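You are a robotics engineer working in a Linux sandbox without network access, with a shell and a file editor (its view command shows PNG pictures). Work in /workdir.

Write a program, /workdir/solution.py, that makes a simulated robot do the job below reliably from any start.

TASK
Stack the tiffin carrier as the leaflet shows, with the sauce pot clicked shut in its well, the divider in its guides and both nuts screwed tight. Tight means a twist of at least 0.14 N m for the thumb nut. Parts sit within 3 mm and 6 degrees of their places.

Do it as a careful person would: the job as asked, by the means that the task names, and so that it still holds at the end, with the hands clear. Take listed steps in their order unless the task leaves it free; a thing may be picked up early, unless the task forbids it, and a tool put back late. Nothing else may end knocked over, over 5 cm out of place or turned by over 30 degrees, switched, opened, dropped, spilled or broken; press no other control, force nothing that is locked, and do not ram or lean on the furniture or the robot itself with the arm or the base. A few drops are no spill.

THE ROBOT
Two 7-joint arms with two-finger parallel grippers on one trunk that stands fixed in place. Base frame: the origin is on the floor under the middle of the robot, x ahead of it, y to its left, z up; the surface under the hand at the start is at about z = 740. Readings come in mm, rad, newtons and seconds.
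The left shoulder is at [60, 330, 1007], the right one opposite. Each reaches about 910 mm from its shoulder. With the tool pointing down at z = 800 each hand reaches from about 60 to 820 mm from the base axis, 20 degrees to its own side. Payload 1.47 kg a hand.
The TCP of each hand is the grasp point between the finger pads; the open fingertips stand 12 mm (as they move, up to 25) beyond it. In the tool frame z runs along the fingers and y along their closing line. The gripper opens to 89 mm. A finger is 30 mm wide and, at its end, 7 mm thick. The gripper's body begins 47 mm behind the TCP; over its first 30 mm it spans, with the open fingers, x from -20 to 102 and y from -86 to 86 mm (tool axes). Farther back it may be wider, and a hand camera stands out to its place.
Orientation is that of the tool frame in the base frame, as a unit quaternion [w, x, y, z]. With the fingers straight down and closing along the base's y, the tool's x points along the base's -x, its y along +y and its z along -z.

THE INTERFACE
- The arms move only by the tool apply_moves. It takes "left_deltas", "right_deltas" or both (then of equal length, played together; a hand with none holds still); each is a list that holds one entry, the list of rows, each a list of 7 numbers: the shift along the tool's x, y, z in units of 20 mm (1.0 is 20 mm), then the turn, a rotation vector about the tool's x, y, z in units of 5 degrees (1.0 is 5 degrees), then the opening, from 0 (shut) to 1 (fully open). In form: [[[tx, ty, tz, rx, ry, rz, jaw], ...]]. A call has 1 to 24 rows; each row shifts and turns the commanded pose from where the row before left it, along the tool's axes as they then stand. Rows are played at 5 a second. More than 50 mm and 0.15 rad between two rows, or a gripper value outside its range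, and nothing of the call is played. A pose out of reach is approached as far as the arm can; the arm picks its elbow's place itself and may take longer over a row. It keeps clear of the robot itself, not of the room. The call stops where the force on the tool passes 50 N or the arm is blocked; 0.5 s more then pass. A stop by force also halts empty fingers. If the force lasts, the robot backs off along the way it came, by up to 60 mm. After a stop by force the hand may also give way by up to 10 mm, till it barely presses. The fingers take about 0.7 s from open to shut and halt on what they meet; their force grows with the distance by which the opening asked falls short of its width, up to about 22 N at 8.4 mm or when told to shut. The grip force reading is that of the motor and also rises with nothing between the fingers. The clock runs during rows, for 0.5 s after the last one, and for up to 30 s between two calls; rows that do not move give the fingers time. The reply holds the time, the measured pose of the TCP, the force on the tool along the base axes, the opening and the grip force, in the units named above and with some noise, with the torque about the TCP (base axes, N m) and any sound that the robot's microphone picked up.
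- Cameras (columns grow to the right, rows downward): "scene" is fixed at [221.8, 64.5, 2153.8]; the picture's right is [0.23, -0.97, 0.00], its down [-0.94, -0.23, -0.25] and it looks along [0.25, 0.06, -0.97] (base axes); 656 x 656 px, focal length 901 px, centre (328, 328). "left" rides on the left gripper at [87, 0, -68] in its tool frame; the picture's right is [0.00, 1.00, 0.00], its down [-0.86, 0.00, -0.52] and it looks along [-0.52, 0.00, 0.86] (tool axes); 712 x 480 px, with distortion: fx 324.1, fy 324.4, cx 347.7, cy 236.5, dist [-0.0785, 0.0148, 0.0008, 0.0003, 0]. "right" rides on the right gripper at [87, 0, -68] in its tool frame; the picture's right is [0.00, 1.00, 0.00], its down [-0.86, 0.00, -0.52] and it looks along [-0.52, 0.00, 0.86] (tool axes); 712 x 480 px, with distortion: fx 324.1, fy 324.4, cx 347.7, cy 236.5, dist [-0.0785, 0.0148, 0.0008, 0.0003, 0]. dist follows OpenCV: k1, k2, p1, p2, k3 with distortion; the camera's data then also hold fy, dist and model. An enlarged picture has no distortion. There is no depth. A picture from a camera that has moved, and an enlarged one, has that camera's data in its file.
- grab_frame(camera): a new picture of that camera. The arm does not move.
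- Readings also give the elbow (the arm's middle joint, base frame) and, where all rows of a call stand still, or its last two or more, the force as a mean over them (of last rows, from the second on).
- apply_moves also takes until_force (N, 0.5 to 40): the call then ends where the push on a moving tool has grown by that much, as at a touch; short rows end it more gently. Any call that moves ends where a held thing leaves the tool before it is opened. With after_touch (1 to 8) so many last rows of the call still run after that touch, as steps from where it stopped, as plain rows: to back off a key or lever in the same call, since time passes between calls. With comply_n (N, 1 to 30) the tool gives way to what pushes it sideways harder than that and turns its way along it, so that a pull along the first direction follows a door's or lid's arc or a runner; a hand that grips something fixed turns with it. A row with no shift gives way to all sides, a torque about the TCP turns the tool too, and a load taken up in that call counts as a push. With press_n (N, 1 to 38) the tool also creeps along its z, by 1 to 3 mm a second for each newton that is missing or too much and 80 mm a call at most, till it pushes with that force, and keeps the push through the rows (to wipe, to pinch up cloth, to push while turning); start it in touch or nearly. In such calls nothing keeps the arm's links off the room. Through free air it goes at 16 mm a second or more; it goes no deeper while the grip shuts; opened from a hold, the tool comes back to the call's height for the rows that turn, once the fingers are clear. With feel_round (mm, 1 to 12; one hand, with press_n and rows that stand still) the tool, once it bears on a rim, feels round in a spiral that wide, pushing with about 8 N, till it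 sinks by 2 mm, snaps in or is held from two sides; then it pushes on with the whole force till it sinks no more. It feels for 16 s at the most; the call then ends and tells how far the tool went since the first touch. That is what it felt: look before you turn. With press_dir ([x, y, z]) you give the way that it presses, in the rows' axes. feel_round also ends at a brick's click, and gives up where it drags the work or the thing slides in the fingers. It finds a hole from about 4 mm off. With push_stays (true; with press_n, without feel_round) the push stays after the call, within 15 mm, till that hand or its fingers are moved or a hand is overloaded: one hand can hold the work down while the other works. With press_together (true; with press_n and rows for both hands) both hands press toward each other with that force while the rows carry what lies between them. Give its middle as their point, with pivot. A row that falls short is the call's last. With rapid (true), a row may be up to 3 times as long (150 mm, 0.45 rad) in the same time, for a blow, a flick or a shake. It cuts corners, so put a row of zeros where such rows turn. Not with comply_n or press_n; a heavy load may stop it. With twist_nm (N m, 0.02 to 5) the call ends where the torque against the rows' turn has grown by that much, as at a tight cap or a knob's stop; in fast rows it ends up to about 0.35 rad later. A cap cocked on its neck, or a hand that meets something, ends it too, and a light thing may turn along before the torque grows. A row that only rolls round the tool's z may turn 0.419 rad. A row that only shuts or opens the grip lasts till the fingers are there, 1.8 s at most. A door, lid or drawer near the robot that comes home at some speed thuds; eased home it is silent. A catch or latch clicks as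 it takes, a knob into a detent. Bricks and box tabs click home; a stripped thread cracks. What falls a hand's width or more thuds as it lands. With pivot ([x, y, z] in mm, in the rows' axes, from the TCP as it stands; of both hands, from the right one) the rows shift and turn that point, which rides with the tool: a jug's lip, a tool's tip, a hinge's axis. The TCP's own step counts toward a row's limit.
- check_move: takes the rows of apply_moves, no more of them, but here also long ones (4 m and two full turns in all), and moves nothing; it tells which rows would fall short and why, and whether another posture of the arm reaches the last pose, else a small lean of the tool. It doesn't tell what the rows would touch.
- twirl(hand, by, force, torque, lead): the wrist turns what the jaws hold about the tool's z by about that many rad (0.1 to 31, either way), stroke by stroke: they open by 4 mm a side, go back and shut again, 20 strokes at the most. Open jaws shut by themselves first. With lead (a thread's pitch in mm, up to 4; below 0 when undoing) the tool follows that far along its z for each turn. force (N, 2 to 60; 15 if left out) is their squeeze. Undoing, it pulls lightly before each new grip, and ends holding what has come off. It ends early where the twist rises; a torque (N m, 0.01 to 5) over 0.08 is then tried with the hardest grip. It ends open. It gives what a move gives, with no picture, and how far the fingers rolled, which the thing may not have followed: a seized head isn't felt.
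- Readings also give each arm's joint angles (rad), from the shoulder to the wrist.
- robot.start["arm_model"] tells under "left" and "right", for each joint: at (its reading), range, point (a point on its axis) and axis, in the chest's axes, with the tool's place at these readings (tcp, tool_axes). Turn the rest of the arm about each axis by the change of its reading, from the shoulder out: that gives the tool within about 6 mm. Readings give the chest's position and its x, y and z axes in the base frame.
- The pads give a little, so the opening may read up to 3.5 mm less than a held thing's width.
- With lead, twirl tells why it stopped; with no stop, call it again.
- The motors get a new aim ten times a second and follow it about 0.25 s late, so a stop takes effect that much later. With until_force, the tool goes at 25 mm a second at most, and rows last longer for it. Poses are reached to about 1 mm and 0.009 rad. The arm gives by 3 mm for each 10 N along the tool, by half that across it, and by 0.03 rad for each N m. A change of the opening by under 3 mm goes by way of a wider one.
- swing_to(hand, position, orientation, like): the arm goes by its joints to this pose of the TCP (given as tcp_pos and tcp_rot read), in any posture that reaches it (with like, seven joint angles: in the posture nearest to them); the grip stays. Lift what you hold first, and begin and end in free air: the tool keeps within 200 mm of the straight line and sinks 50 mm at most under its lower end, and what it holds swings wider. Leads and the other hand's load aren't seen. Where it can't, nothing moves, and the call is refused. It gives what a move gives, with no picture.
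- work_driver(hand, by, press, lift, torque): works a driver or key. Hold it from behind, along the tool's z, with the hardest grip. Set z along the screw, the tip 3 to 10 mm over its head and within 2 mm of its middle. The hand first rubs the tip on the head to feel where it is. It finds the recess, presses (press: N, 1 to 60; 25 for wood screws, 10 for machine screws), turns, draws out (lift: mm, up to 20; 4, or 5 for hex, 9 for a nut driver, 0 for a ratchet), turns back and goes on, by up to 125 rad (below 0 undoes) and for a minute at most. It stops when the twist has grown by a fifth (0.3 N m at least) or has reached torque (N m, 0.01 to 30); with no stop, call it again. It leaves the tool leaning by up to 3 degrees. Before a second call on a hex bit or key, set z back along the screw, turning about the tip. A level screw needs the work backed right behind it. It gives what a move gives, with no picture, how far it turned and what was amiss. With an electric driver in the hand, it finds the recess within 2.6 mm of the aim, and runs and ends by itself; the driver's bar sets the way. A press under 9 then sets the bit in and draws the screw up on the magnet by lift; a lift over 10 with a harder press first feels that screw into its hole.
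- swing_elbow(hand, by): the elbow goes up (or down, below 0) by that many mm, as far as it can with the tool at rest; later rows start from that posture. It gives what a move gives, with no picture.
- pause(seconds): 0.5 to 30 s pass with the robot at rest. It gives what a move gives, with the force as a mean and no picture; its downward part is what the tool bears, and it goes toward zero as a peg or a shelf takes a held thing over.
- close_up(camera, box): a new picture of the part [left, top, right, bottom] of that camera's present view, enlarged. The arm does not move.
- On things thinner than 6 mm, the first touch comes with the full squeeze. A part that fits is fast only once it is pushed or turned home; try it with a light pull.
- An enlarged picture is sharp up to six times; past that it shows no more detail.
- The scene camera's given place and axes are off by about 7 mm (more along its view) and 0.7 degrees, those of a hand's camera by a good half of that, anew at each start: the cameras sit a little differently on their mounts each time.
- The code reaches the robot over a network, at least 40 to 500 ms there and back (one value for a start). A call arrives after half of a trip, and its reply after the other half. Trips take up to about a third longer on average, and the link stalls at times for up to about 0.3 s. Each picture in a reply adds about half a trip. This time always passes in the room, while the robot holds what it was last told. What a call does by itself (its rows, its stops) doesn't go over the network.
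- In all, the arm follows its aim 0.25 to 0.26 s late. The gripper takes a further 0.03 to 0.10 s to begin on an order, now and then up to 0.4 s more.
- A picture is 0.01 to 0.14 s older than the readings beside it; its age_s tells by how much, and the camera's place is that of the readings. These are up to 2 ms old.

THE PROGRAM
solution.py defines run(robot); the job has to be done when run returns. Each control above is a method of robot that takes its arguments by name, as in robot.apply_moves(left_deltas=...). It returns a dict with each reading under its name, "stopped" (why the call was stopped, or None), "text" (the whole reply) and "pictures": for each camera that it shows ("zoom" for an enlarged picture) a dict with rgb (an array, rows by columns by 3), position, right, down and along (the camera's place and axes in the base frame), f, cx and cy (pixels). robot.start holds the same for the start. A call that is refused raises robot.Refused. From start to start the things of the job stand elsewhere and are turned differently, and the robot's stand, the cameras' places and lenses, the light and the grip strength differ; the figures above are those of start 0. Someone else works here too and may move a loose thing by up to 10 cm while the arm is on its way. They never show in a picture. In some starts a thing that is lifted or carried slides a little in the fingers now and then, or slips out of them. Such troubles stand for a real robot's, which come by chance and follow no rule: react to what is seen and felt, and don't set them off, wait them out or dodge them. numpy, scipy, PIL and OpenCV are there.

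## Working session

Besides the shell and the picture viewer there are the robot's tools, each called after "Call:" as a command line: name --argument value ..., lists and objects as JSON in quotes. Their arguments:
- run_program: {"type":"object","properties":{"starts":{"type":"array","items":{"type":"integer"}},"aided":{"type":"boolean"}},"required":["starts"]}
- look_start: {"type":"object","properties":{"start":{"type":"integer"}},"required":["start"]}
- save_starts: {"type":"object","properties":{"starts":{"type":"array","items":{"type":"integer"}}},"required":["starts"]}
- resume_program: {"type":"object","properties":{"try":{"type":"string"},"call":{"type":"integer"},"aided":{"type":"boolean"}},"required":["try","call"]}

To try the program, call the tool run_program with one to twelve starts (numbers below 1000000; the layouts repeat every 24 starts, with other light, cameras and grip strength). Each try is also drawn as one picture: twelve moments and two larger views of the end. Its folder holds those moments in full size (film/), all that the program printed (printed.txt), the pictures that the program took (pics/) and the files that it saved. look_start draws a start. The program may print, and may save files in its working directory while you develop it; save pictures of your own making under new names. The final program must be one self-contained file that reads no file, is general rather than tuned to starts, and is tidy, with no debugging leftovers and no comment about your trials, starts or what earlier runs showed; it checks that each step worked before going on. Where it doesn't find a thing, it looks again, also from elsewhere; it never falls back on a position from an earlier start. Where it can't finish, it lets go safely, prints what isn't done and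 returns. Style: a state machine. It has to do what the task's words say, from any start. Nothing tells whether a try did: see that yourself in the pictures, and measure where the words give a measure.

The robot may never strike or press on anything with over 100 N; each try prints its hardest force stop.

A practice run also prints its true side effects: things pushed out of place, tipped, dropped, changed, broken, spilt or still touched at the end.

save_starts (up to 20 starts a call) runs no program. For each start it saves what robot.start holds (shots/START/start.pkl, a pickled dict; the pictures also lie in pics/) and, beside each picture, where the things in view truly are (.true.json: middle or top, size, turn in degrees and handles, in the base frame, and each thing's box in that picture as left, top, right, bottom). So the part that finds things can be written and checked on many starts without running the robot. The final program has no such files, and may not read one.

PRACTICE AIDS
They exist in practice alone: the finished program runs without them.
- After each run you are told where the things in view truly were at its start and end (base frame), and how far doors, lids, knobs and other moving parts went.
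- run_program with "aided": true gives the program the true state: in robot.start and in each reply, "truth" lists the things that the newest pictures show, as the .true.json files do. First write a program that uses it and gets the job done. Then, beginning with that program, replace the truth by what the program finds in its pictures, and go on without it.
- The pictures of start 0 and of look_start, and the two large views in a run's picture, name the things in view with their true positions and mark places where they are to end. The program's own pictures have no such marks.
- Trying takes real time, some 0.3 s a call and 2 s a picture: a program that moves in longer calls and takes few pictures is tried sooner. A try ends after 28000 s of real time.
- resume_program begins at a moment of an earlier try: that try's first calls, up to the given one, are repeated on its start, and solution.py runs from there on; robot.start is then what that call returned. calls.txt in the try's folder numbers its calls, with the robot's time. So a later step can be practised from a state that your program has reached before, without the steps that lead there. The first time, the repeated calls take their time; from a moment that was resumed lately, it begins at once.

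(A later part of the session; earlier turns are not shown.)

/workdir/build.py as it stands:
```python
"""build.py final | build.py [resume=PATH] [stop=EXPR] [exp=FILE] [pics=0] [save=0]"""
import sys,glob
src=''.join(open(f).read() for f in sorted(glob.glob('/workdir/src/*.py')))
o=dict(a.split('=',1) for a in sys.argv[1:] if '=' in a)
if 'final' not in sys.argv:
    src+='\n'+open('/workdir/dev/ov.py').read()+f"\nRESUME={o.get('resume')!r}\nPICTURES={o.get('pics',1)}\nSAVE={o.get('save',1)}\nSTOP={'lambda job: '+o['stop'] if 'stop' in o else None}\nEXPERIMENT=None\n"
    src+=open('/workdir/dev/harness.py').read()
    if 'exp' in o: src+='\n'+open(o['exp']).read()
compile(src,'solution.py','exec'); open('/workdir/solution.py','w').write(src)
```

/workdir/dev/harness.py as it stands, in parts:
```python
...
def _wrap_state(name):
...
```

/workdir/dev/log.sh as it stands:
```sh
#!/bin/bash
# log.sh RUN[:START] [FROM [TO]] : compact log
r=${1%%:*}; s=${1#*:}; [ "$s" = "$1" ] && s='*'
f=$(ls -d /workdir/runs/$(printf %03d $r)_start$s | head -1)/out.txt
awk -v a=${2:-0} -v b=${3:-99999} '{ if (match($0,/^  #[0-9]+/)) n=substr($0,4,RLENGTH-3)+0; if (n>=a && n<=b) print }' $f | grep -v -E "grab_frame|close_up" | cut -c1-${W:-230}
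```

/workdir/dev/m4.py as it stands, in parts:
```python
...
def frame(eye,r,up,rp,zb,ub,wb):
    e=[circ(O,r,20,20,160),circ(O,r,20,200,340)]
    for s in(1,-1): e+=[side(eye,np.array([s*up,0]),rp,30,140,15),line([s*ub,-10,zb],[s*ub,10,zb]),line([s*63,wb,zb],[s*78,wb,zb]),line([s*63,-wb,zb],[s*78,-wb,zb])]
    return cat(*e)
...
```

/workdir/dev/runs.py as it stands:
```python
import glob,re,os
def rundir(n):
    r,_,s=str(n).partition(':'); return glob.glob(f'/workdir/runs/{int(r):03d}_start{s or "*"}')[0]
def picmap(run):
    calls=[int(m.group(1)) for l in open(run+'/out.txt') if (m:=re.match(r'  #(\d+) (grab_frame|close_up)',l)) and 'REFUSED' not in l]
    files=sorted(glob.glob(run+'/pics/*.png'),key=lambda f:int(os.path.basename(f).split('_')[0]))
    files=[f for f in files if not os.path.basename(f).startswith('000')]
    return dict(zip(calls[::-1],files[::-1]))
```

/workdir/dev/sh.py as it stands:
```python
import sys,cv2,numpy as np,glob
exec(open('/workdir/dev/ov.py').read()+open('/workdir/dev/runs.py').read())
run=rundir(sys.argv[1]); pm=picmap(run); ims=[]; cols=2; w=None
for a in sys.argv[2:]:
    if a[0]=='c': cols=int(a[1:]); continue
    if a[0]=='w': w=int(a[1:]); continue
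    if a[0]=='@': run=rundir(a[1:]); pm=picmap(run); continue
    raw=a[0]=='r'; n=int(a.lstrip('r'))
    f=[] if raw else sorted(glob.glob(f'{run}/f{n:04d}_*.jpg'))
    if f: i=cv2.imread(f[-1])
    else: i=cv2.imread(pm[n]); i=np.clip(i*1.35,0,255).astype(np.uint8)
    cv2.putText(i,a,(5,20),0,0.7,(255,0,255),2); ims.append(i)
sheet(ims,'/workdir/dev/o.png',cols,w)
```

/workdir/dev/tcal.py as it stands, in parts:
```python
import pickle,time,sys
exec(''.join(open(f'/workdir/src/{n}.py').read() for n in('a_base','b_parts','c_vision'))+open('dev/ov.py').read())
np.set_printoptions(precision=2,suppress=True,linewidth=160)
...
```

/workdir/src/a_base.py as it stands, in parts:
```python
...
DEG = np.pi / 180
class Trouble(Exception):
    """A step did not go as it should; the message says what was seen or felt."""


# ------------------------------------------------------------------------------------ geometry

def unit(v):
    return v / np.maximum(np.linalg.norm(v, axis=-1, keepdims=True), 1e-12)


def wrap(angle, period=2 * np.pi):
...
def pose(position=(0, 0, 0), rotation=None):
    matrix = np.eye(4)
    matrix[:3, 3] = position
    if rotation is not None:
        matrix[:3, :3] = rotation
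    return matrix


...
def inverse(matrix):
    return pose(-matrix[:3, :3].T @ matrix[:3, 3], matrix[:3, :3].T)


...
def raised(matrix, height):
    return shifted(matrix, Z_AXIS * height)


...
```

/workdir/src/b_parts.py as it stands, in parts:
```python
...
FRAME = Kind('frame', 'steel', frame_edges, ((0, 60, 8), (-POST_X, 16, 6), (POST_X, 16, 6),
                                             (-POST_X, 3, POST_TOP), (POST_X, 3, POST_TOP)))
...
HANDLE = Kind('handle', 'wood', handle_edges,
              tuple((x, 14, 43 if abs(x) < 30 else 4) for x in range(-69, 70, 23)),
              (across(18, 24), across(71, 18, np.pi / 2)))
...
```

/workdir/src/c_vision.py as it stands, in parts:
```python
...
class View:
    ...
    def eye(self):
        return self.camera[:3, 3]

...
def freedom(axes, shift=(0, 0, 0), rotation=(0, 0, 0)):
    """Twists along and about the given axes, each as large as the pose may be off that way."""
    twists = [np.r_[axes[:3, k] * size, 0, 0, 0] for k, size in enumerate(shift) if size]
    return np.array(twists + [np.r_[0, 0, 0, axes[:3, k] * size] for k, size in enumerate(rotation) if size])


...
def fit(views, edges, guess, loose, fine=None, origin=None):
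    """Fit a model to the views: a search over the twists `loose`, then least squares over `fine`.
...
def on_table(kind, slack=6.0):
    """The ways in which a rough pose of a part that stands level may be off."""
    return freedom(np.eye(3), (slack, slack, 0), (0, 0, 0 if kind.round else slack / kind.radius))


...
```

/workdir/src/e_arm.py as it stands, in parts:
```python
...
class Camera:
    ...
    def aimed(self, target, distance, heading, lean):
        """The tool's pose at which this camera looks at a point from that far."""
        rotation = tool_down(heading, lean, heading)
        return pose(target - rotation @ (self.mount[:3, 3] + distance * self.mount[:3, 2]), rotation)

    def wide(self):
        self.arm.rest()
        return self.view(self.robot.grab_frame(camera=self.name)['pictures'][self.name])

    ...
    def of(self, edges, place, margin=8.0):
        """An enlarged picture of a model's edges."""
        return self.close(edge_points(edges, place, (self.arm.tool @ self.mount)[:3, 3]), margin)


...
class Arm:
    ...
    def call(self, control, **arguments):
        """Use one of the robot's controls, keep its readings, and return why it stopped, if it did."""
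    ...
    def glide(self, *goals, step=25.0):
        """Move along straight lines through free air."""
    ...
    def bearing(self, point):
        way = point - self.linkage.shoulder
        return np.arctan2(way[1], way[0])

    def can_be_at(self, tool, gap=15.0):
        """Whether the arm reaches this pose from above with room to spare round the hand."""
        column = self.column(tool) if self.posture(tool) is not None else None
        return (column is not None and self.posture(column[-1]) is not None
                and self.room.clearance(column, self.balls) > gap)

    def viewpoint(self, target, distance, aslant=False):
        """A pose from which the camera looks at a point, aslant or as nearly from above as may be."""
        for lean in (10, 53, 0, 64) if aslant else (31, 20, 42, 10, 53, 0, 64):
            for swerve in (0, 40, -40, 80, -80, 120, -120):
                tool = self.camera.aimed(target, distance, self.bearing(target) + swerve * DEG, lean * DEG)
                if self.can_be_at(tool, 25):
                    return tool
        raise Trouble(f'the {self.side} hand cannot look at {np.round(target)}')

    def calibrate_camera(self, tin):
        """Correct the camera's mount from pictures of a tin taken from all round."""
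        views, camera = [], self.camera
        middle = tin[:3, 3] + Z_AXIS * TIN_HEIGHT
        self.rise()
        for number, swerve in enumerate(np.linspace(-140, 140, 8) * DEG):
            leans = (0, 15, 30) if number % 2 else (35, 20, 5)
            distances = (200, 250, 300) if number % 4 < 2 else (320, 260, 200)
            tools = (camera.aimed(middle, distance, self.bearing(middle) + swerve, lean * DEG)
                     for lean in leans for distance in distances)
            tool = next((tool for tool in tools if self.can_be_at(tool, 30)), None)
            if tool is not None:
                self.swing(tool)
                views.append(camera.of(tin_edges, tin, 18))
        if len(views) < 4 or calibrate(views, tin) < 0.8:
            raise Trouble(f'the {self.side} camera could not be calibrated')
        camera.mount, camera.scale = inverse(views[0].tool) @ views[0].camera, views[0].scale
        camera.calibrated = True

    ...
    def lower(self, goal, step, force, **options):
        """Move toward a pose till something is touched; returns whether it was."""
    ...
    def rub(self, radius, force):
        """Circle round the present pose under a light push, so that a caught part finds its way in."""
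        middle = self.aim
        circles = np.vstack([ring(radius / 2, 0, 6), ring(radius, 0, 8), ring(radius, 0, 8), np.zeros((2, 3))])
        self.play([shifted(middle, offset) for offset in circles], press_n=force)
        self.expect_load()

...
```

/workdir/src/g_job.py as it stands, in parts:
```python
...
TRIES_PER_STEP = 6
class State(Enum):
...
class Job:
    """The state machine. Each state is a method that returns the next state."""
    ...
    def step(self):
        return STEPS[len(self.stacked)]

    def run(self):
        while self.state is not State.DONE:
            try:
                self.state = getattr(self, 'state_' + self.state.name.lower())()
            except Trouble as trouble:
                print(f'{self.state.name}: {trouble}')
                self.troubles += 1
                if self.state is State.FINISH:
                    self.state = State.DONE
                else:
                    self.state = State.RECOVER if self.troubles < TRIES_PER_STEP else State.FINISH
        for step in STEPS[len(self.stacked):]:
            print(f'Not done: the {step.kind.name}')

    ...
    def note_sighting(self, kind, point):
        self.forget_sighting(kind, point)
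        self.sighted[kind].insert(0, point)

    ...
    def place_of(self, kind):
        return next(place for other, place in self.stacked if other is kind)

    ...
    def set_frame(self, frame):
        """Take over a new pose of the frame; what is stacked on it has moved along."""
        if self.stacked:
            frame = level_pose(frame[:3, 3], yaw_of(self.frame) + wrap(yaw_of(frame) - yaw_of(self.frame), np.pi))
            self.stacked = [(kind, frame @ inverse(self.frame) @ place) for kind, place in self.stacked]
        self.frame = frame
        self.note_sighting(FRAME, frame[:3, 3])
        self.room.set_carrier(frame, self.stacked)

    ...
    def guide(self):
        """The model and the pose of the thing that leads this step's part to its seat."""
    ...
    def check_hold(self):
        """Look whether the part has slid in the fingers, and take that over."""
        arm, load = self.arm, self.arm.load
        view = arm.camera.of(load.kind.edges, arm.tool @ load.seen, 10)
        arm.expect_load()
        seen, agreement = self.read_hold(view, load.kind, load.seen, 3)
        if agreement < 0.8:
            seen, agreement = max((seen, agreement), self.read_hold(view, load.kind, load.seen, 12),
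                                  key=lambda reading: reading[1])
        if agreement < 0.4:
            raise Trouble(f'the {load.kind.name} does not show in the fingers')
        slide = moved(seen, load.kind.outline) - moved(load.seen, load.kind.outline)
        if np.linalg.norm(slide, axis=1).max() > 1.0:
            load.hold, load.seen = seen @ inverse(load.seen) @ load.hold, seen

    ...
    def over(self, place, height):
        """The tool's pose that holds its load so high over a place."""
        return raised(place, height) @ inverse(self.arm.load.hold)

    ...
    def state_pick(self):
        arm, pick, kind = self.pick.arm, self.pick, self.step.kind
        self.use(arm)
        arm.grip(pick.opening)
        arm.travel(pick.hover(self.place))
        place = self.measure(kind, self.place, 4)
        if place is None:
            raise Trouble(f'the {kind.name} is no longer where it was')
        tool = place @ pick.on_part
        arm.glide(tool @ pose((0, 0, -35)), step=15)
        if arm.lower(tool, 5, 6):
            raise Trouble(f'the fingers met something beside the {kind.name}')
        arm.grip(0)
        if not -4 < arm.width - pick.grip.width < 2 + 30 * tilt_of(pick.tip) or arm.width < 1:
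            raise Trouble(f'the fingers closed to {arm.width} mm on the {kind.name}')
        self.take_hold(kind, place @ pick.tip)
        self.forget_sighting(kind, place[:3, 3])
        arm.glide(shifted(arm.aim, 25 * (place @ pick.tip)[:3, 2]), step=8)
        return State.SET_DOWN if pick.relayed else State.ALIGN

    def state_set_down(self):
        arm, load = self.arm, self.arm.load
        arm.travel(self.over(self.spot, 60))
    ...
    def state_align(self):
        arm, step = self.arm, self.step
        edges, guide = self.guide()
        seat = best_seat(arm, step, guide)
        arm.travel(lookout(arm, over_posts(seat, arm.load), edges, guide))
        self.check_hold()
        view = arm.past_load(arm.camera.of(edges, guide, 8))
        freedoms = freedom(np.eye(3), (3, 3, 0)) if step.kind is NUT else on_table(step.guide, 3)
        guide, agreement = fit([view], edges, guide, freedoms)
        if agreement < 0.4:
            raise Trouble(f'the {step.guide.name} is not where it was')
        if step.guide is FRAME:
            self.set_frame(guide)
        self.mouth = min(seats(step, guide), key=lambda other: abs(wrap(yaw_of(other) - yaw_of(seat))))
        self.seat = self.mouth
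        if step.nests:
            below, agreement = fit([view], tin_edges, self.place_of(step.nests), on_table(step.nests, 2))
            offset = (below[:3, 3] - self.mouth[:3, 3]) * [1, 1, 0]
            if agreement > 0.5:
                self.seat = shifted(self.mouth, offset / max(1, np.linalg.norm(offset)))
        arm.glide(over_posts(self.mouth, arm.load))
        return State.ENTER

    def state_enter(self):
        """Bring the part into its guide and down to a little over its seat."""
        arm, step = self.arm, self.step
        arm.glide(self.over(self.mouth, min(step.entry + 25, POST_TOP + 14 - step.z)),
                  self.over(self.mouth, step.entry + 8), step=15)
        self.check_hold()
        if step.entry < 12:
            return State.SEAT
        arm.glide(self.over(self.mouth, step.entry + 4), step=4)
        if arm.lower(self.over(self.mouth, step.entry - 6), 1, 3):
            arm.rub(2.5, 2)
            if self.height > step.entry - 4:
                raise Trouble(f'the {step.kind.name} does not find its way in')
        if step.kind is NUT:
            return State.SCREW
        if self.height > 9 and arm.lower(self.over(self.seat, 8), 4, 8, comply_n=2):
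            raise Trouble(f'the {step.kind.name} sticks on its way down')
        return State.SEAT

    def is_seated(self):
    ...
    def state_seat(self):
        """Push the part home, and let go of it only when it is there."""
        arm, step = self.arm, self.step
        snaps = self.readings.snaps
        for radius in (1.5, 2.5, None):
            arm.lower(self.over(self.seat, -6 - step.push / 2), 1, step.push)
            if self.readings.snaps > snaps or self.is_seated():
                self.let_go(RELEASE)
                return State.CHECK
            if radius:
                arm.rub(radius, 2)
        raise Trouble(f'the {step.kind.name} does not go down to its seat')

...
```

```bash
cd /workdir; cat > dev/ed.py <<'E'
def sub(f,a,b,n=1):
    f={'a':'a_base','b':'b_parts','c':'c_vision','d':'d_room','e':'e_arm','f':'f_plan','g':'g_job'}.get(f,f); f=f if '/' in f else f'/workdir/src/{f}.py'
    s=open(f).read(); assert s.count(a)==n,(f,a,s.count(a)); open(f,'w').write(s.replace(a,b))
def between_marks(f,a,b,new):
    f={'a':'a_base','b':'b_parts','c':'c_vision','d':'d_room','e':'e_arm','f':'f_plan','g':'g_job'}.get(f,f); f=f if '/' in f else f'/workdir/src/{f}.py'
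    s=open(f).read(); assert s.count(a)==1,(a,s.count(a)); i=s.index(a); j=s.index(b,i+1) if b else len(s); open(f,'w').write(s[:i]+new+s[j:])
E
python3 - <<'E'
exec(open('/workdir/dev/ed.py').read())
between_marks('e','    def viewpoint(','    def calibrate_camera','''    def viewpoint(self, target, distance, aslant=False):
        """A pose from which the camera looks at a point, aslant or as nearly from above as may be.

        With a load in the fingers it looks past that load.
        """
        shifts = [(0, 0, 0)]
        if self.load is not None:
            shifts = [(-50, side * 170, 0) for side in (-1, 1) if side * self.load.hold[1, 3] > -20]
        leans = (10, 53, 0, 64) if aslant else (31, 20, 42, 10, 53, 0, 64)
        for lean, swerve, shift in itertools.product(leans, (0, 40, -40, 80, -80, 120, -120), shifts):
            tool = self.camera.aimed(target, distance, self.bearing(target) + swerve * DEG, lean * DEG) @ pose(shift)
            if self.can_be_at(tool, 25):
                return tool
        raise Trouble(f'the {self.side} hand cannot look at {np.round(target)}')

''')
sub('g',"        self.note_sighting(FRAME, frame[:3, 3])\n","        self.sighted[FRAME] = [frame[:3, 3]]\n")
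sub('g','''        if agreement < 0.4:
            raise Trouble(f'the {step.guide.name} is not where it was')
''','''        if agreement < 0.4:
            raise Trouble(f'the {step.guide.name} is not where it was', State.FIND_CARRIER)
''')
sub('a','''    """A step did not go as it should; the message says what was seen or felt."""
''','''    """A step did not go as it should; the message says what was seen or felt.

    `remedy` is the state to go on with, where the usual recovery would not help.
    """

    def __init__(self, message, remedy=None):
        super().__init__(message)
        self.remedy = remedy
''')
sub('g',"self.state = State.RECOVER if self.troubles < TRIES_PER_STEP else State.FINISH","self.state = (trouble.remedy or State.RECOVER) if self.troubles < TRIES_PER_STEP else State.FINISH")
sub('g','''            self.troubles += 1
            return State.RETAKE if self.troubles < TRIES_PER_STEP else State.FINISH
''','''            raise Trouble(f'the {kind.name} does not sit in its seat', State.RETAKE)
''')
sub('g','''            return State.SET_DOWN
        return State.FIND_CARRIER if''','''            return State.SET_DOWN
        if arm.load is not None:
            return State.ALIGN
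        return State.FIND_CARRIER if''')
sub('g','''        if self.height > 9 and arm.lower(self.over(self.seat, 8), 4, 8, comply_n=2):
            raise Trouble(f'the {step.kind.name} sticks on its way down')
        return State.SEAT
''','''        for _ in range(3):
            if self.height < 10 or not arm.lower(self.over(self.mouth, 8), 4, 8, comply_n=2):
                return State.SEAT
            arm.rub(1.5, 2)
        raise Trouble(f'the {step.kind.name} sticks on its way down')
''')
sub('g','''            arm.lower(self.over(self.seat, -6 - step.push / 2), 1, step.push)
''','''            arm.lower(self.over(self.seat, min(self.height, 5)), 1, step.push)
            arm.lower(self.over(self.seat, -6 - step.push / 2), 1, step.push)
''')
E
cat > dev/x4.py <<'E'
def nut_h(job,h):
    arm=job.arm; guess=raised(job.seat,h); v=arm.camera.of(nut_edges,guess,14)
    p,a=fit([v],nut_edges,guess,freedom(np.eye(3),(1,1,5))); print('NUT h',p[2,3]-job.seat[2,3],'tool-rel',(inverse(arm.tool)@p)[:3,3]); return p[2,3]-job.seat[2,3]
def carrier(job):
    arm=job.arm; v=arm.camera.wide(); fit([v],handle_edges,job.place_of(HANDLE),on_table(HANDLE,6))
def screw(job):
    arm=job.arm
    arm.lower(job.over(job.mouth,0),1,3); h=job.height; print('height',h)
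    nut_h(job,h)
    for by in (6.3,12.6,25,25,25):
        stop=arm.call('twirl',hand='left',by=by,force=15,torque=0.2,lead=1.0)
        print('TEXT',[l for l in arm.readings.values['text'].split('\n') if not l.startswith(('left_','right_','chest'))],'STOP',stop,[k for k in arm.readings.values if not k.startswith(('left','right'))])
        arm.opening=arm.width; job.released=arm.load or job.released; arm.load=None
        h=nut_h(job,h-by/6.3 if h-by/6.3>0 else 0); carrier(job)
        if stop or h<0.3: break
    arm.glide(arm.aim@pose((0,0,-45)),step=12)
    return State.CHECK
Job.state_screw=screw; _wrap_state('state_screw')
E
python3 build.py resume=/workdir/runs/013_start12/s776.pkl exp=dev/x4.py
```

```text
(no output)
```

```bash
cd /workdir; python3 - <<'E'
exec(open('/workdir/dev/ed.py').read())
sub('g','''            arm.lower(self.over(self.seat, min(self.height, 5)), 1, step.push)
''','')
sub('g','''        for radius in (1.5, 2.5, None):
''','''        if step.nests:
            arm.lower(self.over(self.seat, 6), 1, step.push)
        for radius in (1.5, 2.5, None):
''')
E
python3 build.py resume=/workdir/runs/013_start12/s776.pkl exp=dev/x4.py
```

```text
(no output)
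```

Call:
resume_program --try "013_start12" --call 776

```text
start 12: the program ran to its end; ended at 1673 s after 249 calls; force stops 0; side effects: none; picture: runs/014_start12/film.png
truly, at the start (base frame, mm): tiffin frame middle [618.0, 121.0, 832.0], turned -78.0 degrees; green tiffin tin middle [433.0, 347.0, 762.0], turned -78.0 degrees; yellow tiffin tin middle [742.0, 377.0, 762.0], turned 75.0 degrees; pink tiffin tin middle [569.0, -74.0, 762.0], turned -86.0 degrees; divider middle [797.0, 128.0, 761.0], turned -107.0 degrees; sauce pot middle [614.0, 426.0, 752.0], turned 24.0 degrees; tiffin lid middle [713.0, -52.0, 752.0], turned -79.0 degrees; tiffin handle middle [877.0, -172.0, 761.0], turned -38.0 degrees; sauce pot stopper middle [480.0, 101.0, 747.0], turned 35.0 degrees; thumb nut middle [419.0, 110.0, 748.0], turned -68.0 degrees; thumb nut middle [501.0, 213.0, 748.0], turned -68.0 degrees; pink hood middle [560.0, -255.0, 763.0], turned -90.0 degrees; teal hood middle [645.0, -255.0, 763.0], turned -90.0 degrees; pink collar middle [560.0, -340.0, 749.0], turned -90.0 degrees; pink baby bottle middle [560.0, -425.0, 796.0], turned -90.0 degrees; teal collar middle [645.0, -340.0, 749.0], turned -90.0 degrees
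truly, at the end (base frame, mm): tiffin frame middle [620.0, 121.0, 832.0], turned -80.0 degrees; green tiffin tin middle [621.0, 122.0, 770.0], turned 100.0 degrees; yellow tiffin tin middle [621.0, 122.0, 811.0], turned -81.0 degrees; pink tiffin tin middle [620.0, 120.0, 852.0], turned -81.0 degrees; tiffin lid middle [619.0, 122.0, 883.0], turned -70.0 degrees; tiffin handle middle [619.0, 122.0, 916.0], turned -80.0 degrees; thumb nut middle [632.0, 53.0, 908.0], turned -89.0 degrees; thumb nut middle [547.0, 173.0, 748.0], turned -10.0 degrees; pink baby bottle middle [560.0, -425.0, 796.0], turned -90.0 degrees; pink collar middle [560.0, -340.0, 749.0], turned -90.0 degrees
!! TROUBLE state_check the nut does not sit in its seat
!! TROUBLE state_retake the nut has left the fingers
!! TROUBLE state_check the nut does not sit in its seat
!! TROUBLE state_retake the nut has left the fingers
!! TROUBLE state_pick the right arm refused a move: it found no way there; nothing moved
!! TROUBLE state_pick the right arm refused a move: it found no way there; nothing moved
!! TROUBLE state_pick the right arm refused a move: it found no way there; nothing moved
!! TROUBLE state_pick the right arm refused a move: it found no way there; nothing moved
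Not done: the nut
```

```bash
cd /workdir; W=420 dev/log.sh 14 776 830 | grep -v -E " (swing|pause) " | sed -e 's/ moved .* agree/ ag/' | head -60
```

```text
== state_screw step 8 call 777 real 874
  #778 1156s apply9 l [634.1, 54.5, 954.3] w24.8 F[1.1, -0.9, 0.6] M[-0.09, -0.07, -0.01] {'until_force': 3} stopped in row 4: TOUCH 
   miss [-1.8   1.1   0.13]
height 23.599232222796786
 FIT nut_h nut_edges #780 at [633.32  55.18 922.34] yaw 57.6 tilt 0.0 ag 0.96
NUT h 23.841777417198273 tool-rel [-1.31  0.21 32.25]
  #781 1178s twirl l [635.0, 56.1, 952.1] w0.0 F[0.13, -0.01, -0.08] M[0.01, 0.03, 0.02] {'by': 6.3, 'force': 15, 'torque': 0.2, 'lead': 1.0} heard: thud | fingers rolled: 2.793 | strokes: 2 | stopped: the grip shut on nothing
TEXT ['t: 1178.0', 'heard: thud', 'fingers rolled: 2.793', 'strokes: 2', 'stopped: the grip shut on nothing'] STOP the grip shut on nothing ['stopped', 'text', 't', 'chest position', 'chest axes', 'heard', 'fingers rolled', 'strokes', 'pictures']
 FIT nut_h nut_edges #783 at [634.16  54.38 921.1 ] yaw 57.6 tilt 0.0 ag 0.00
NUT h 22.599232222796786 tool-rel [-0.9   1.68 31.  ]
 FIT carrier handle_edges #784 at [618.63 119.52 895.  ] yaw 104.1 tilt 0.0 ag 0.66
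  #785 1182s apply4 l [632.8, 56.2, 997.3] w0.0 F[0.9, -0.2, -0.4] M[-0.01, -0.03, 0.01]  
   miss [-2.2  0.1  0.2]
== state_check step 8 call 785 real 941
  #786 1183s apply2 l [632.8, 55.1, 1021.8] w0.0 F[0.3, 0.1, -0.4] M[-0.01, -0.01, 0.01]  
 FIT measure nut_edges #788 at [637.27  53.55 898.5 ] yaw 57.6 tilt 0.0 ag 0.34
!! TROUBLE state_check the nut does not sit in its seat
CHECK: the nut does not sit in its seat
== state_retake step 8 call 788 real 945
  #789 1186s apply4 l [635.1, 55.4, 965.1] w0.0 F[-0.3, -0.3, 0.2] M[0.02, -0.01, 0.0]  
  #790 1189s apply12 l [635.0, 54.3, 947.9] w0.0 F[1.9, 0.0, 0.2] M[-0.02, -0.03, 0.06] {'until_force': 4} stopped in row 8: TOUCH 
  #791 1190s apply2 l [635.0, 54.3, 947.9] w0.0 F[0.08, -0.17, 0.22] M[0.02, -0.03, 0.0]  
!! TROUBLE state_retake the nut has left the fingers
RETAKE: the nut has left the fingers
== state_recover step 8 call 793 real 965
  #794 1193s apply2 l [635.0, 54.3, 947.7] w8.1 F[0.37, -0.02, 0.08] M[-0.05, 0.0, 0.02]  
  #795 1194s apply4 l [633.9, 54.5, 1026.7] w8.1 F[0.6, 0.0, 0.1] M[-0.03, -0.03, 0.0]  
   miss [-1.1  0.2  1.7]
== state_find_carrier step 8 call 795 real 970
  #796 1196s apply2 l [633.9, 54.7, 1026.4] w88.4 F[0.08, -0.02, -0.3] M[-0.02, 0.04, 0.03]  
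  #798 1199s apply1 l [586.5, 135.8, 1018.0] w88.4 F[0.7, 0.3, 0.5] M[0.0, -0.01, 0.05]  
 FIT measure carrier_edges #801 at [620.2 119.9 740. ] yaw 102.0 tilt 0.0 ag 0.68
== state_find_part step 8 call 801 real 979
  #802 1203s apply1 l [586.5, 136.2, 1025.2] w88.4 F[-0.1, 0.1, 0.2] M[0.01, 0.0, 0.0]  
  #804 1206s apply1 l [391.3, 131.8, 1019.1] w88.4 F[0.7, 0.1, 0.1] M[-0.03, 0.01, -0.01]  
 SPOT #806 nut: [419. 110.]
 FIT measure nut_edges #807 at [419.49 109.89 740.  ] yaw 135.0 tilt 0.0 ag 1.00
== state_pick step 8 call 807 real 987
 PICK left lean 0 skew 0 at [419.49 109.89 772.16] heading 0 gap 33.3 relay None
  #808 1210s apply2 l [391.4, 131.8, 1019.4] w42.7 F[0.11, -0.07, -0.14] M[0.01, 0.01, -0.04]  
  #809 1211s apply1 l [391.3, 131.8, 1025.7] w42.7 F[0.1, -0.7, -0.2] M[0.03, 0.03, 0.0]  
  #811 1216s apply8 l [420.0, 110.3, 825.9] w42.7 F[-0.2, 0.6, 0.6] M[-0.01, 0.02, 0.01]  
 FIT measure nut_edges #813 at [419.07 110.19 740.  ] yaw 135.0 tilt 0.0 ag 1.00
  #814 1218s apply2 l [418.6, 110.5, 807.0] w42.7 F[0.7, 0.2, 0.2] M[-0.02, -0.02, 0.0]  
  #815 1220s apply7 l [419.3, 109.8, 772.7] w42.7 F[-0.1, -0.1, -0.2] M[0.02, 0.0, 0.01] {'until_force': 6} 
  #816 1222s apply2 l [419.0, 110.0, 772.5] w24.5 F[-0.08, 0.15, -0.06] M[0.02, -0.03, -0.01]  
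 FIT take_hold nut_edges #818 at [418.88 109.85 740.  ] yaw 135.0 tilt 0.0 ag 1.00
 FIT read_hold nut_edges #818 at [418.69 109.77 739.8 ] yaw 135.0 tilt 0.3 ag 1.00
  #819 1225s apply4 l [419.0, 109.8, 799.1] w24.5 F[-0.2, 0.2, 0.7] M[0.0, -0.01, -0.02]  
== state_align step 8 call 819 real 1007
  #820 1228s apply9 l [421.5, 110.0, 1025.4] w24.5 F[-0.5, 0.0, 0.5] M[-0.02, 0.04, 0.01]  
   miss [2.5 0.2 1.3]
  #822 1232s apply3 l [590.1, 66.5, 969.6] w24.5 F[-0.3, -0.6, -1.0] M[0.01, 0.02, 0.0]  
   miss [-1.86  0.11 -0.9 ]
 FIT read_hold nut_edges #824 at [589.72  66.52 936.55] yaw 116.9 tilt 0.5 ag 1.00
 FIT state_align posts #825 at [619.95 120.46 740.  ] yaw 102.0 tilt 0.0 ag 1.00
  #826 1235s apply2 l [634.2, 52.8, 970.1] w24.5 F[0.8, -0.5, -0.1] M[0.01, 0.02, 0.02]  
== state_enter step 8 call 826 real 1025
  #827 1236s apply2 l [634.0, 52.6, 964.2] w24.5 F[-0.1, 0.6, -0.6] M[0.02, 0.02, 0.02]  
 FIT read_hold nut_edges #829 at [633.5   52.63 931.73] yaw 116.9 tilt 0.5 ag 1.00
```

```bash
cd /workdir; W=330 dev/log.sh 14 830 1030 | grep -E "==|FIT|height|NUT|!!|until|press|twirl|REFUS|PICK" | sed -e 's/ moved .* agree/ ag/' | head -100
```

```text
  #831 1242s apply10 l [634.8, 53.3, 953.9] w24.5 F[0.1, -0.5, -0.8] M[-0.03, -0.01, 0.0] {'until_force': 3} stopped in row 9: TOUCH 
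  #832 1247s apply24 l [634.5, 53.2, 941.9] w24.5 F[1.1, -3.1, 0.0] M[-0.03, -0.01, -0.03] {'press_n': 2} 
== state_screw step 8 call 832 real 1057
  #833 1249s apply11 l [634.4, 53.1, 938.4] w24.3 F[1.1, -2.6, 0.2] M[-0.04, -0.04, -0.03] {'until_force': 3} stopped in row 5: TOUCH 
height 7.3997102515359074
 FIT nut_h nut_edges #835 at [634.28  53.02 905.65] yaw 117.0 tilt 0.0 ag 1.00
NUT h 7.15370843587209 tool-rel [-0.27  0.21 32.74]
  #836 1278s twirl l [634.7, 53.1, 937.5] w37.4 F[0.16, -0.08, 0.04] M[-0.01, -0.04, -0.01] {'by': 6.3, 'force': 15, 'torque': 0.2, 'lead': 1.0} fingers rolled: 6.301 | strokes: 4
 FIT nut_h nut_edges #838 at [633.27  53.53 904.67] yaw 117.0 tilt 0.0 ag 0.99
NUT h 6.1665045261377145 tool-rel [-1.26  0.28 32.84]
 FIT carrier handle_edges #839 at [617.32 122.13 895.  ] yaw 102.3 tilt 0.0 ag 0.50
  #840 1329s twirl l [633.5, 53.1, 936.4] w37.4 F[-0.03, 0.14, 0.03] M[0.0, -0.04, 0.01] {'by': 12.6, 'force': 15, 'torque': 0.2, 'lead': 1.0} fingers rolled: 12.601 | strokes: 6
 FIT nut_h nut_edges #842 at [633.01  53.38 902.46] yaw 117.0 tilt 0.0 ag 0.97
NUT h 3.9600931863786855 tool-rel [-0.2   0.33 33.94]
 FIT carrier handle_edges #843 at [623.82 123.42 895.  ] yaw 105.4 tilt 0.0 ag 0.49
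  #844 1401s twirl l [632.0, 51.7, 934.1] w37.4 F[0.18, 0.14, 0.01] M[0.01, 0.02, 0.0] {'by': 25, 'force': 15, 'torque': 0.2, 'lead': 1.0} fingers rolled: 17.837 | strokes: 8 | stopped: the twist at the wrist rose to the torque asked for
 FIT nut_h nut_edges #846 at [632.59  53.17 899.41] yaw 117.0 tilt 0.0 ag 0.99
NUT h 0.9062384825199388 tool-rel [-1.33  0.12 34.71]
 FIT carrier handle_edges #847 at [617.74 121.65 895.  ] yaw 99.8 tilt 0.0 ag 0.54
== state_check step 8 call 848 real 1410
 FIT measure nut_edges #851 at [632.99  53.33 898.5 ] yaw 117.0 tilt 0.0 ag 0.95
== state_find_part step 9 call 851 real 1413
 FIT measure nut_edges #866 at [735.67 119.11 740.  ] yaw 45.0 tilt 0.0 ag 0.69
== state_pick step 9 call 866 real 1431
 PICK left lean 0 skew 0 at [735.67 119.11 772.16] heading -45 gap 9.1 relay None
 FIT measure nut_edges #872 at [736.16 119.49 740.  ] yaw 45.0 tilt 0.0 ag 0.69
  #874 1438s apply7 l [735.1, 119.9, 772.0] w43.1 F[-0.1, 1.2, -0.6] M[-0.01, 0.03, 0.02] {'until_force': 6} 
 FIT take_hold nut_edges #877 at [735.9  119.08 740.  ] yaw 45.0 tilt 0.0 ag 0.64
 FIT read_hold nut_edges #877 at [734.68 120.35 739.2 ] yaw 44.9 tilt 5.3 ag 0.72
== state_align step 9 call 878 real 1451
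 FIT read_hold nut_edges #883 at [559.91 179.87 937.36] yaw 101.9 tilt 8.7 ag 0.80
 FIT state_align posts #884 at [620.67 120.91 740.  ] yaw 102.0 tilt 0.0 ag 1.00
== state_enter step 9 call 885 real 1468
 FIT read_hold nut_edges #888 at [603.18 187.86 929.68] yaw 101.9 tilt 9.5 ag 0.79
 FIT read_hold nut_edges #888 at [602.26 187.69 929.6 ] yaw 101.9 tilt 13.7 ag 0.75
  #890 1460s apply10 l [602.8, 187.9, 954.2] w25.2 F[-1.0, -1.0, -0.9] M[-0.03, 0.01, 0.02] {'until_force': 3} stopped in row 10: TOUCH 
  #891 1465s apply24 l [604.2, 188.3, 952.1] w24.4 F[0.0, 0.1, 0.0] M[-0.05, 0.0, -0.02] {'press_n': 2} 
== state_screw step 9 call 891 real 1500
  #892 1466s apply21 l [604.0, 188.8, 952.1] w24.4 F[0.2, -0.6, 0.7] M[-0.01, -0.05, 0.0] {'until_force': 3} stopped in row 3: TOUCH 
height 20.16729692259969
 FIT nut_h nut_edges #894 at [605.58 189.77 917.46] yaw 102.0 tilt 0.0 ag 0.78
NUT h 18.961217269251733 tool-rel [-2.92  0.11 34.57]
  #895 1488s twirl l [604.5, 190.1, 950.6] w0.2 F[-0.14, -0.05, -0.07] M[0.0, 0.02, 0.02] {'by': 6.3, 'force': 15, 'torque': 0.2, 'lead': 1.0} heard: thud | fingers rolled: 3.142 | strokes: 2 | stopped: the grip shut on nothing
 FIT nut_h nut_edges #897 at [606.26 188.39 917.67] yaw 102.0 tilt 0.0 ag 0.00
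NUT h 19.16729692259969 tool-rel [-3.19  2.16 32.8 ]
 FIT carrier handle_edges #898 at [619.83 121.62 895.  ] yaw 100.3 tilt 0.0 ag 0.64
== state_check step 9 call 899 real 1566
 FIT measure nut_edges #902 at [609.51 188.83 898.5 ] yaw 102.0 tilt 0.0 ag 0.41
!! TROUBLE state_check the nut does not sit in its seat
== state_retake step 9 call 902 real 1570
  #904 1499s apply12 l [603.7, 188.8, 947.7] w0.2 F[-0.3, 0.5, 0.1] M[-0.01, -0.02, -0.04] {'until_force': 4} stopped in row 9: TOUCH 
!! TROUBLE state_retake the nut has left the fingers
== state_recover step 9 call 907 real 1586
== state_find_carrier step 9 call 909 real 1591
 FIT measure carrier_edges #915 at [619.83 115.88 740.  ] yaw 98.0 tilt 0.0 ag 0.56
== state_find_part step 9 call 915 real 1600
 FIT measure nut_edges #931 at [546.43 172.83 740.  ] yaw 90.0 tilt 0.0 ag 0.80
== state_pick step 9 call 936 real 1634
 PICK right lean 40 skew 0 at [537.47 175.23 775.92] heading -15 gap 9.5 relay [500.  60.]
  #941 swing_to REFUSED it found no way there; nothing moved {'hand': 'right', 'position': [503.3189738744017, 184.38136751328994, 1025.0], 'like': [1.0611758592293032, 0.5664085577541099, 0.0, 1.2637526107385066, -0.7273926182911236, 1.2144397230864734, 1.552905127953629], 'orientation': [0.04464258697085581, 0.9316534201490776
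!! TROUBLE state_pick the right arm refused a move: it found no way there; nothing moved
PICK: the right arm refused a move: it found no way there; nothing moved
== state_recover step 9 call 941 real 1642
== state_find_carrier step 9 call 943 real 1644
 FIT measure carrier_edges #949 at [620.15 115.57 740.  ] yaw 98.1 tilt 0.0 ag 0.54
 FIT measure carrier_edges #960 at [619.95 115.82 740.  ] yaw 98.0 tilt 0.0 ag 0.58
== state_find_part step 9 call 960 real 1667
 FIT measure nut_edges #966 at [546.53 172.54 740.  ] yaw 45.0 tilt 0.0 ag 0.84
== state_pick step 9 call 971 real 1691
 PICK right lean 40 skew 0 at [537.56 174.94 775.92] heading -15 gap 9.4 relay [500.  60.]
  #976 swing_to REFUSED it found no way there; nothing moved {'hand': 'right', 'position': [503.4156845428891, 184.08713824924124, 1025.0], 'like': [1.0607579578149686, 0.5654857615085166, 0.0, 1.265198313878994, -0.7275170649306585, 1.2137806010063232, 1.5529542822151843], 'orientation': [0.044642586970855845, 0.931653420149077
!! TROUBLE state_pick the right arm refused a move: it found no way there; nothing moved
PICK: the right arm refused a move: it found no way there; nothing moved
== state_recover step 9 call 976 real 1699
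== state_find_carrier step 9 call 978 real 1701
 FIT measure carrier_edges #984 at [621.05 121.56 740.  ] yaw 100.8 tilt 0.0 ag 0.55
== state_find_part step 9 call 984 real 1712
 FIT measure nut_edges #990 at [547.26 172.32 740.  ] yaw 90.0 tilt 0.0 ag 0.84
== state_pick step 9 call 995 real 1733
 PICK right lean 40 skew 0 at [538.3  174.72 775.92] heading -15 gap 6.6 relay [520.  60.]
  #1000 swing_to REFUSED it found no way there; nothing moved {'hand': 'right', 'position': [504.1503705306514, 183.86826009347334, 1025.0], 'like': [1.0595192275796905, 0.5661722269672302, 0.0, 1.2642743903908502, -0.7274424692603554, 1.2131618415926169, 1.5518313354266353], 'orientation': [0.04464258697085581, 0.93165342014907
!! TROUBLE state_pick the right arm refused a move: it found no way there; nothing moved
PICK: the right arm refused a move: it found no way there; nothing moved
== state_recover step 9 call 1000 real 1740
== state_find_carrier step 9 call 1002 real 1742
 FIT measure carrier_edges #1008 at [620.03 115.91 740.  ] yaw 98.1 tilt 0.0 ag 0.56
== state_find_part step 9 call 1008 real 1754
 FIT measure nut_edges #1014 at [546.77 172.48 740.  ] yaw 135.0 tilt 0.0 ag 0.81
== state_pick step 9 call 1019 real 1774
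 PICK right lean 40 skew 0 at [537.8  174.88 775.92] heading -15 gap 9.2 relay [500.  60.]
  #1024 swing_to REFUSED it found no way there; nothing moved {'hand': 'right', 'position': [503.6545738352374, 184.02957159975364, 1025.0], 'like': [1.060368147678678, 0.5657603473792536, -5.177720284214251e-17, 1.2648184410347485, -0.7274861204657705, 1.2136087089376426, 1.5525792539863983], 'orientation': [0.04464258697085584
!! TROUBLE state_pick the right arm refused a move: it found no way there; nothing moved
PICK: the right arm refused a move: it found no way there; nothing moved
== state_finish step 9 call 1024 real 1782
```

```bash
cd /workdir; python3 dev/sh.py 14 835 846 847 851 866 872 877 931 949 c3 w530
```

```text
(no output)
```

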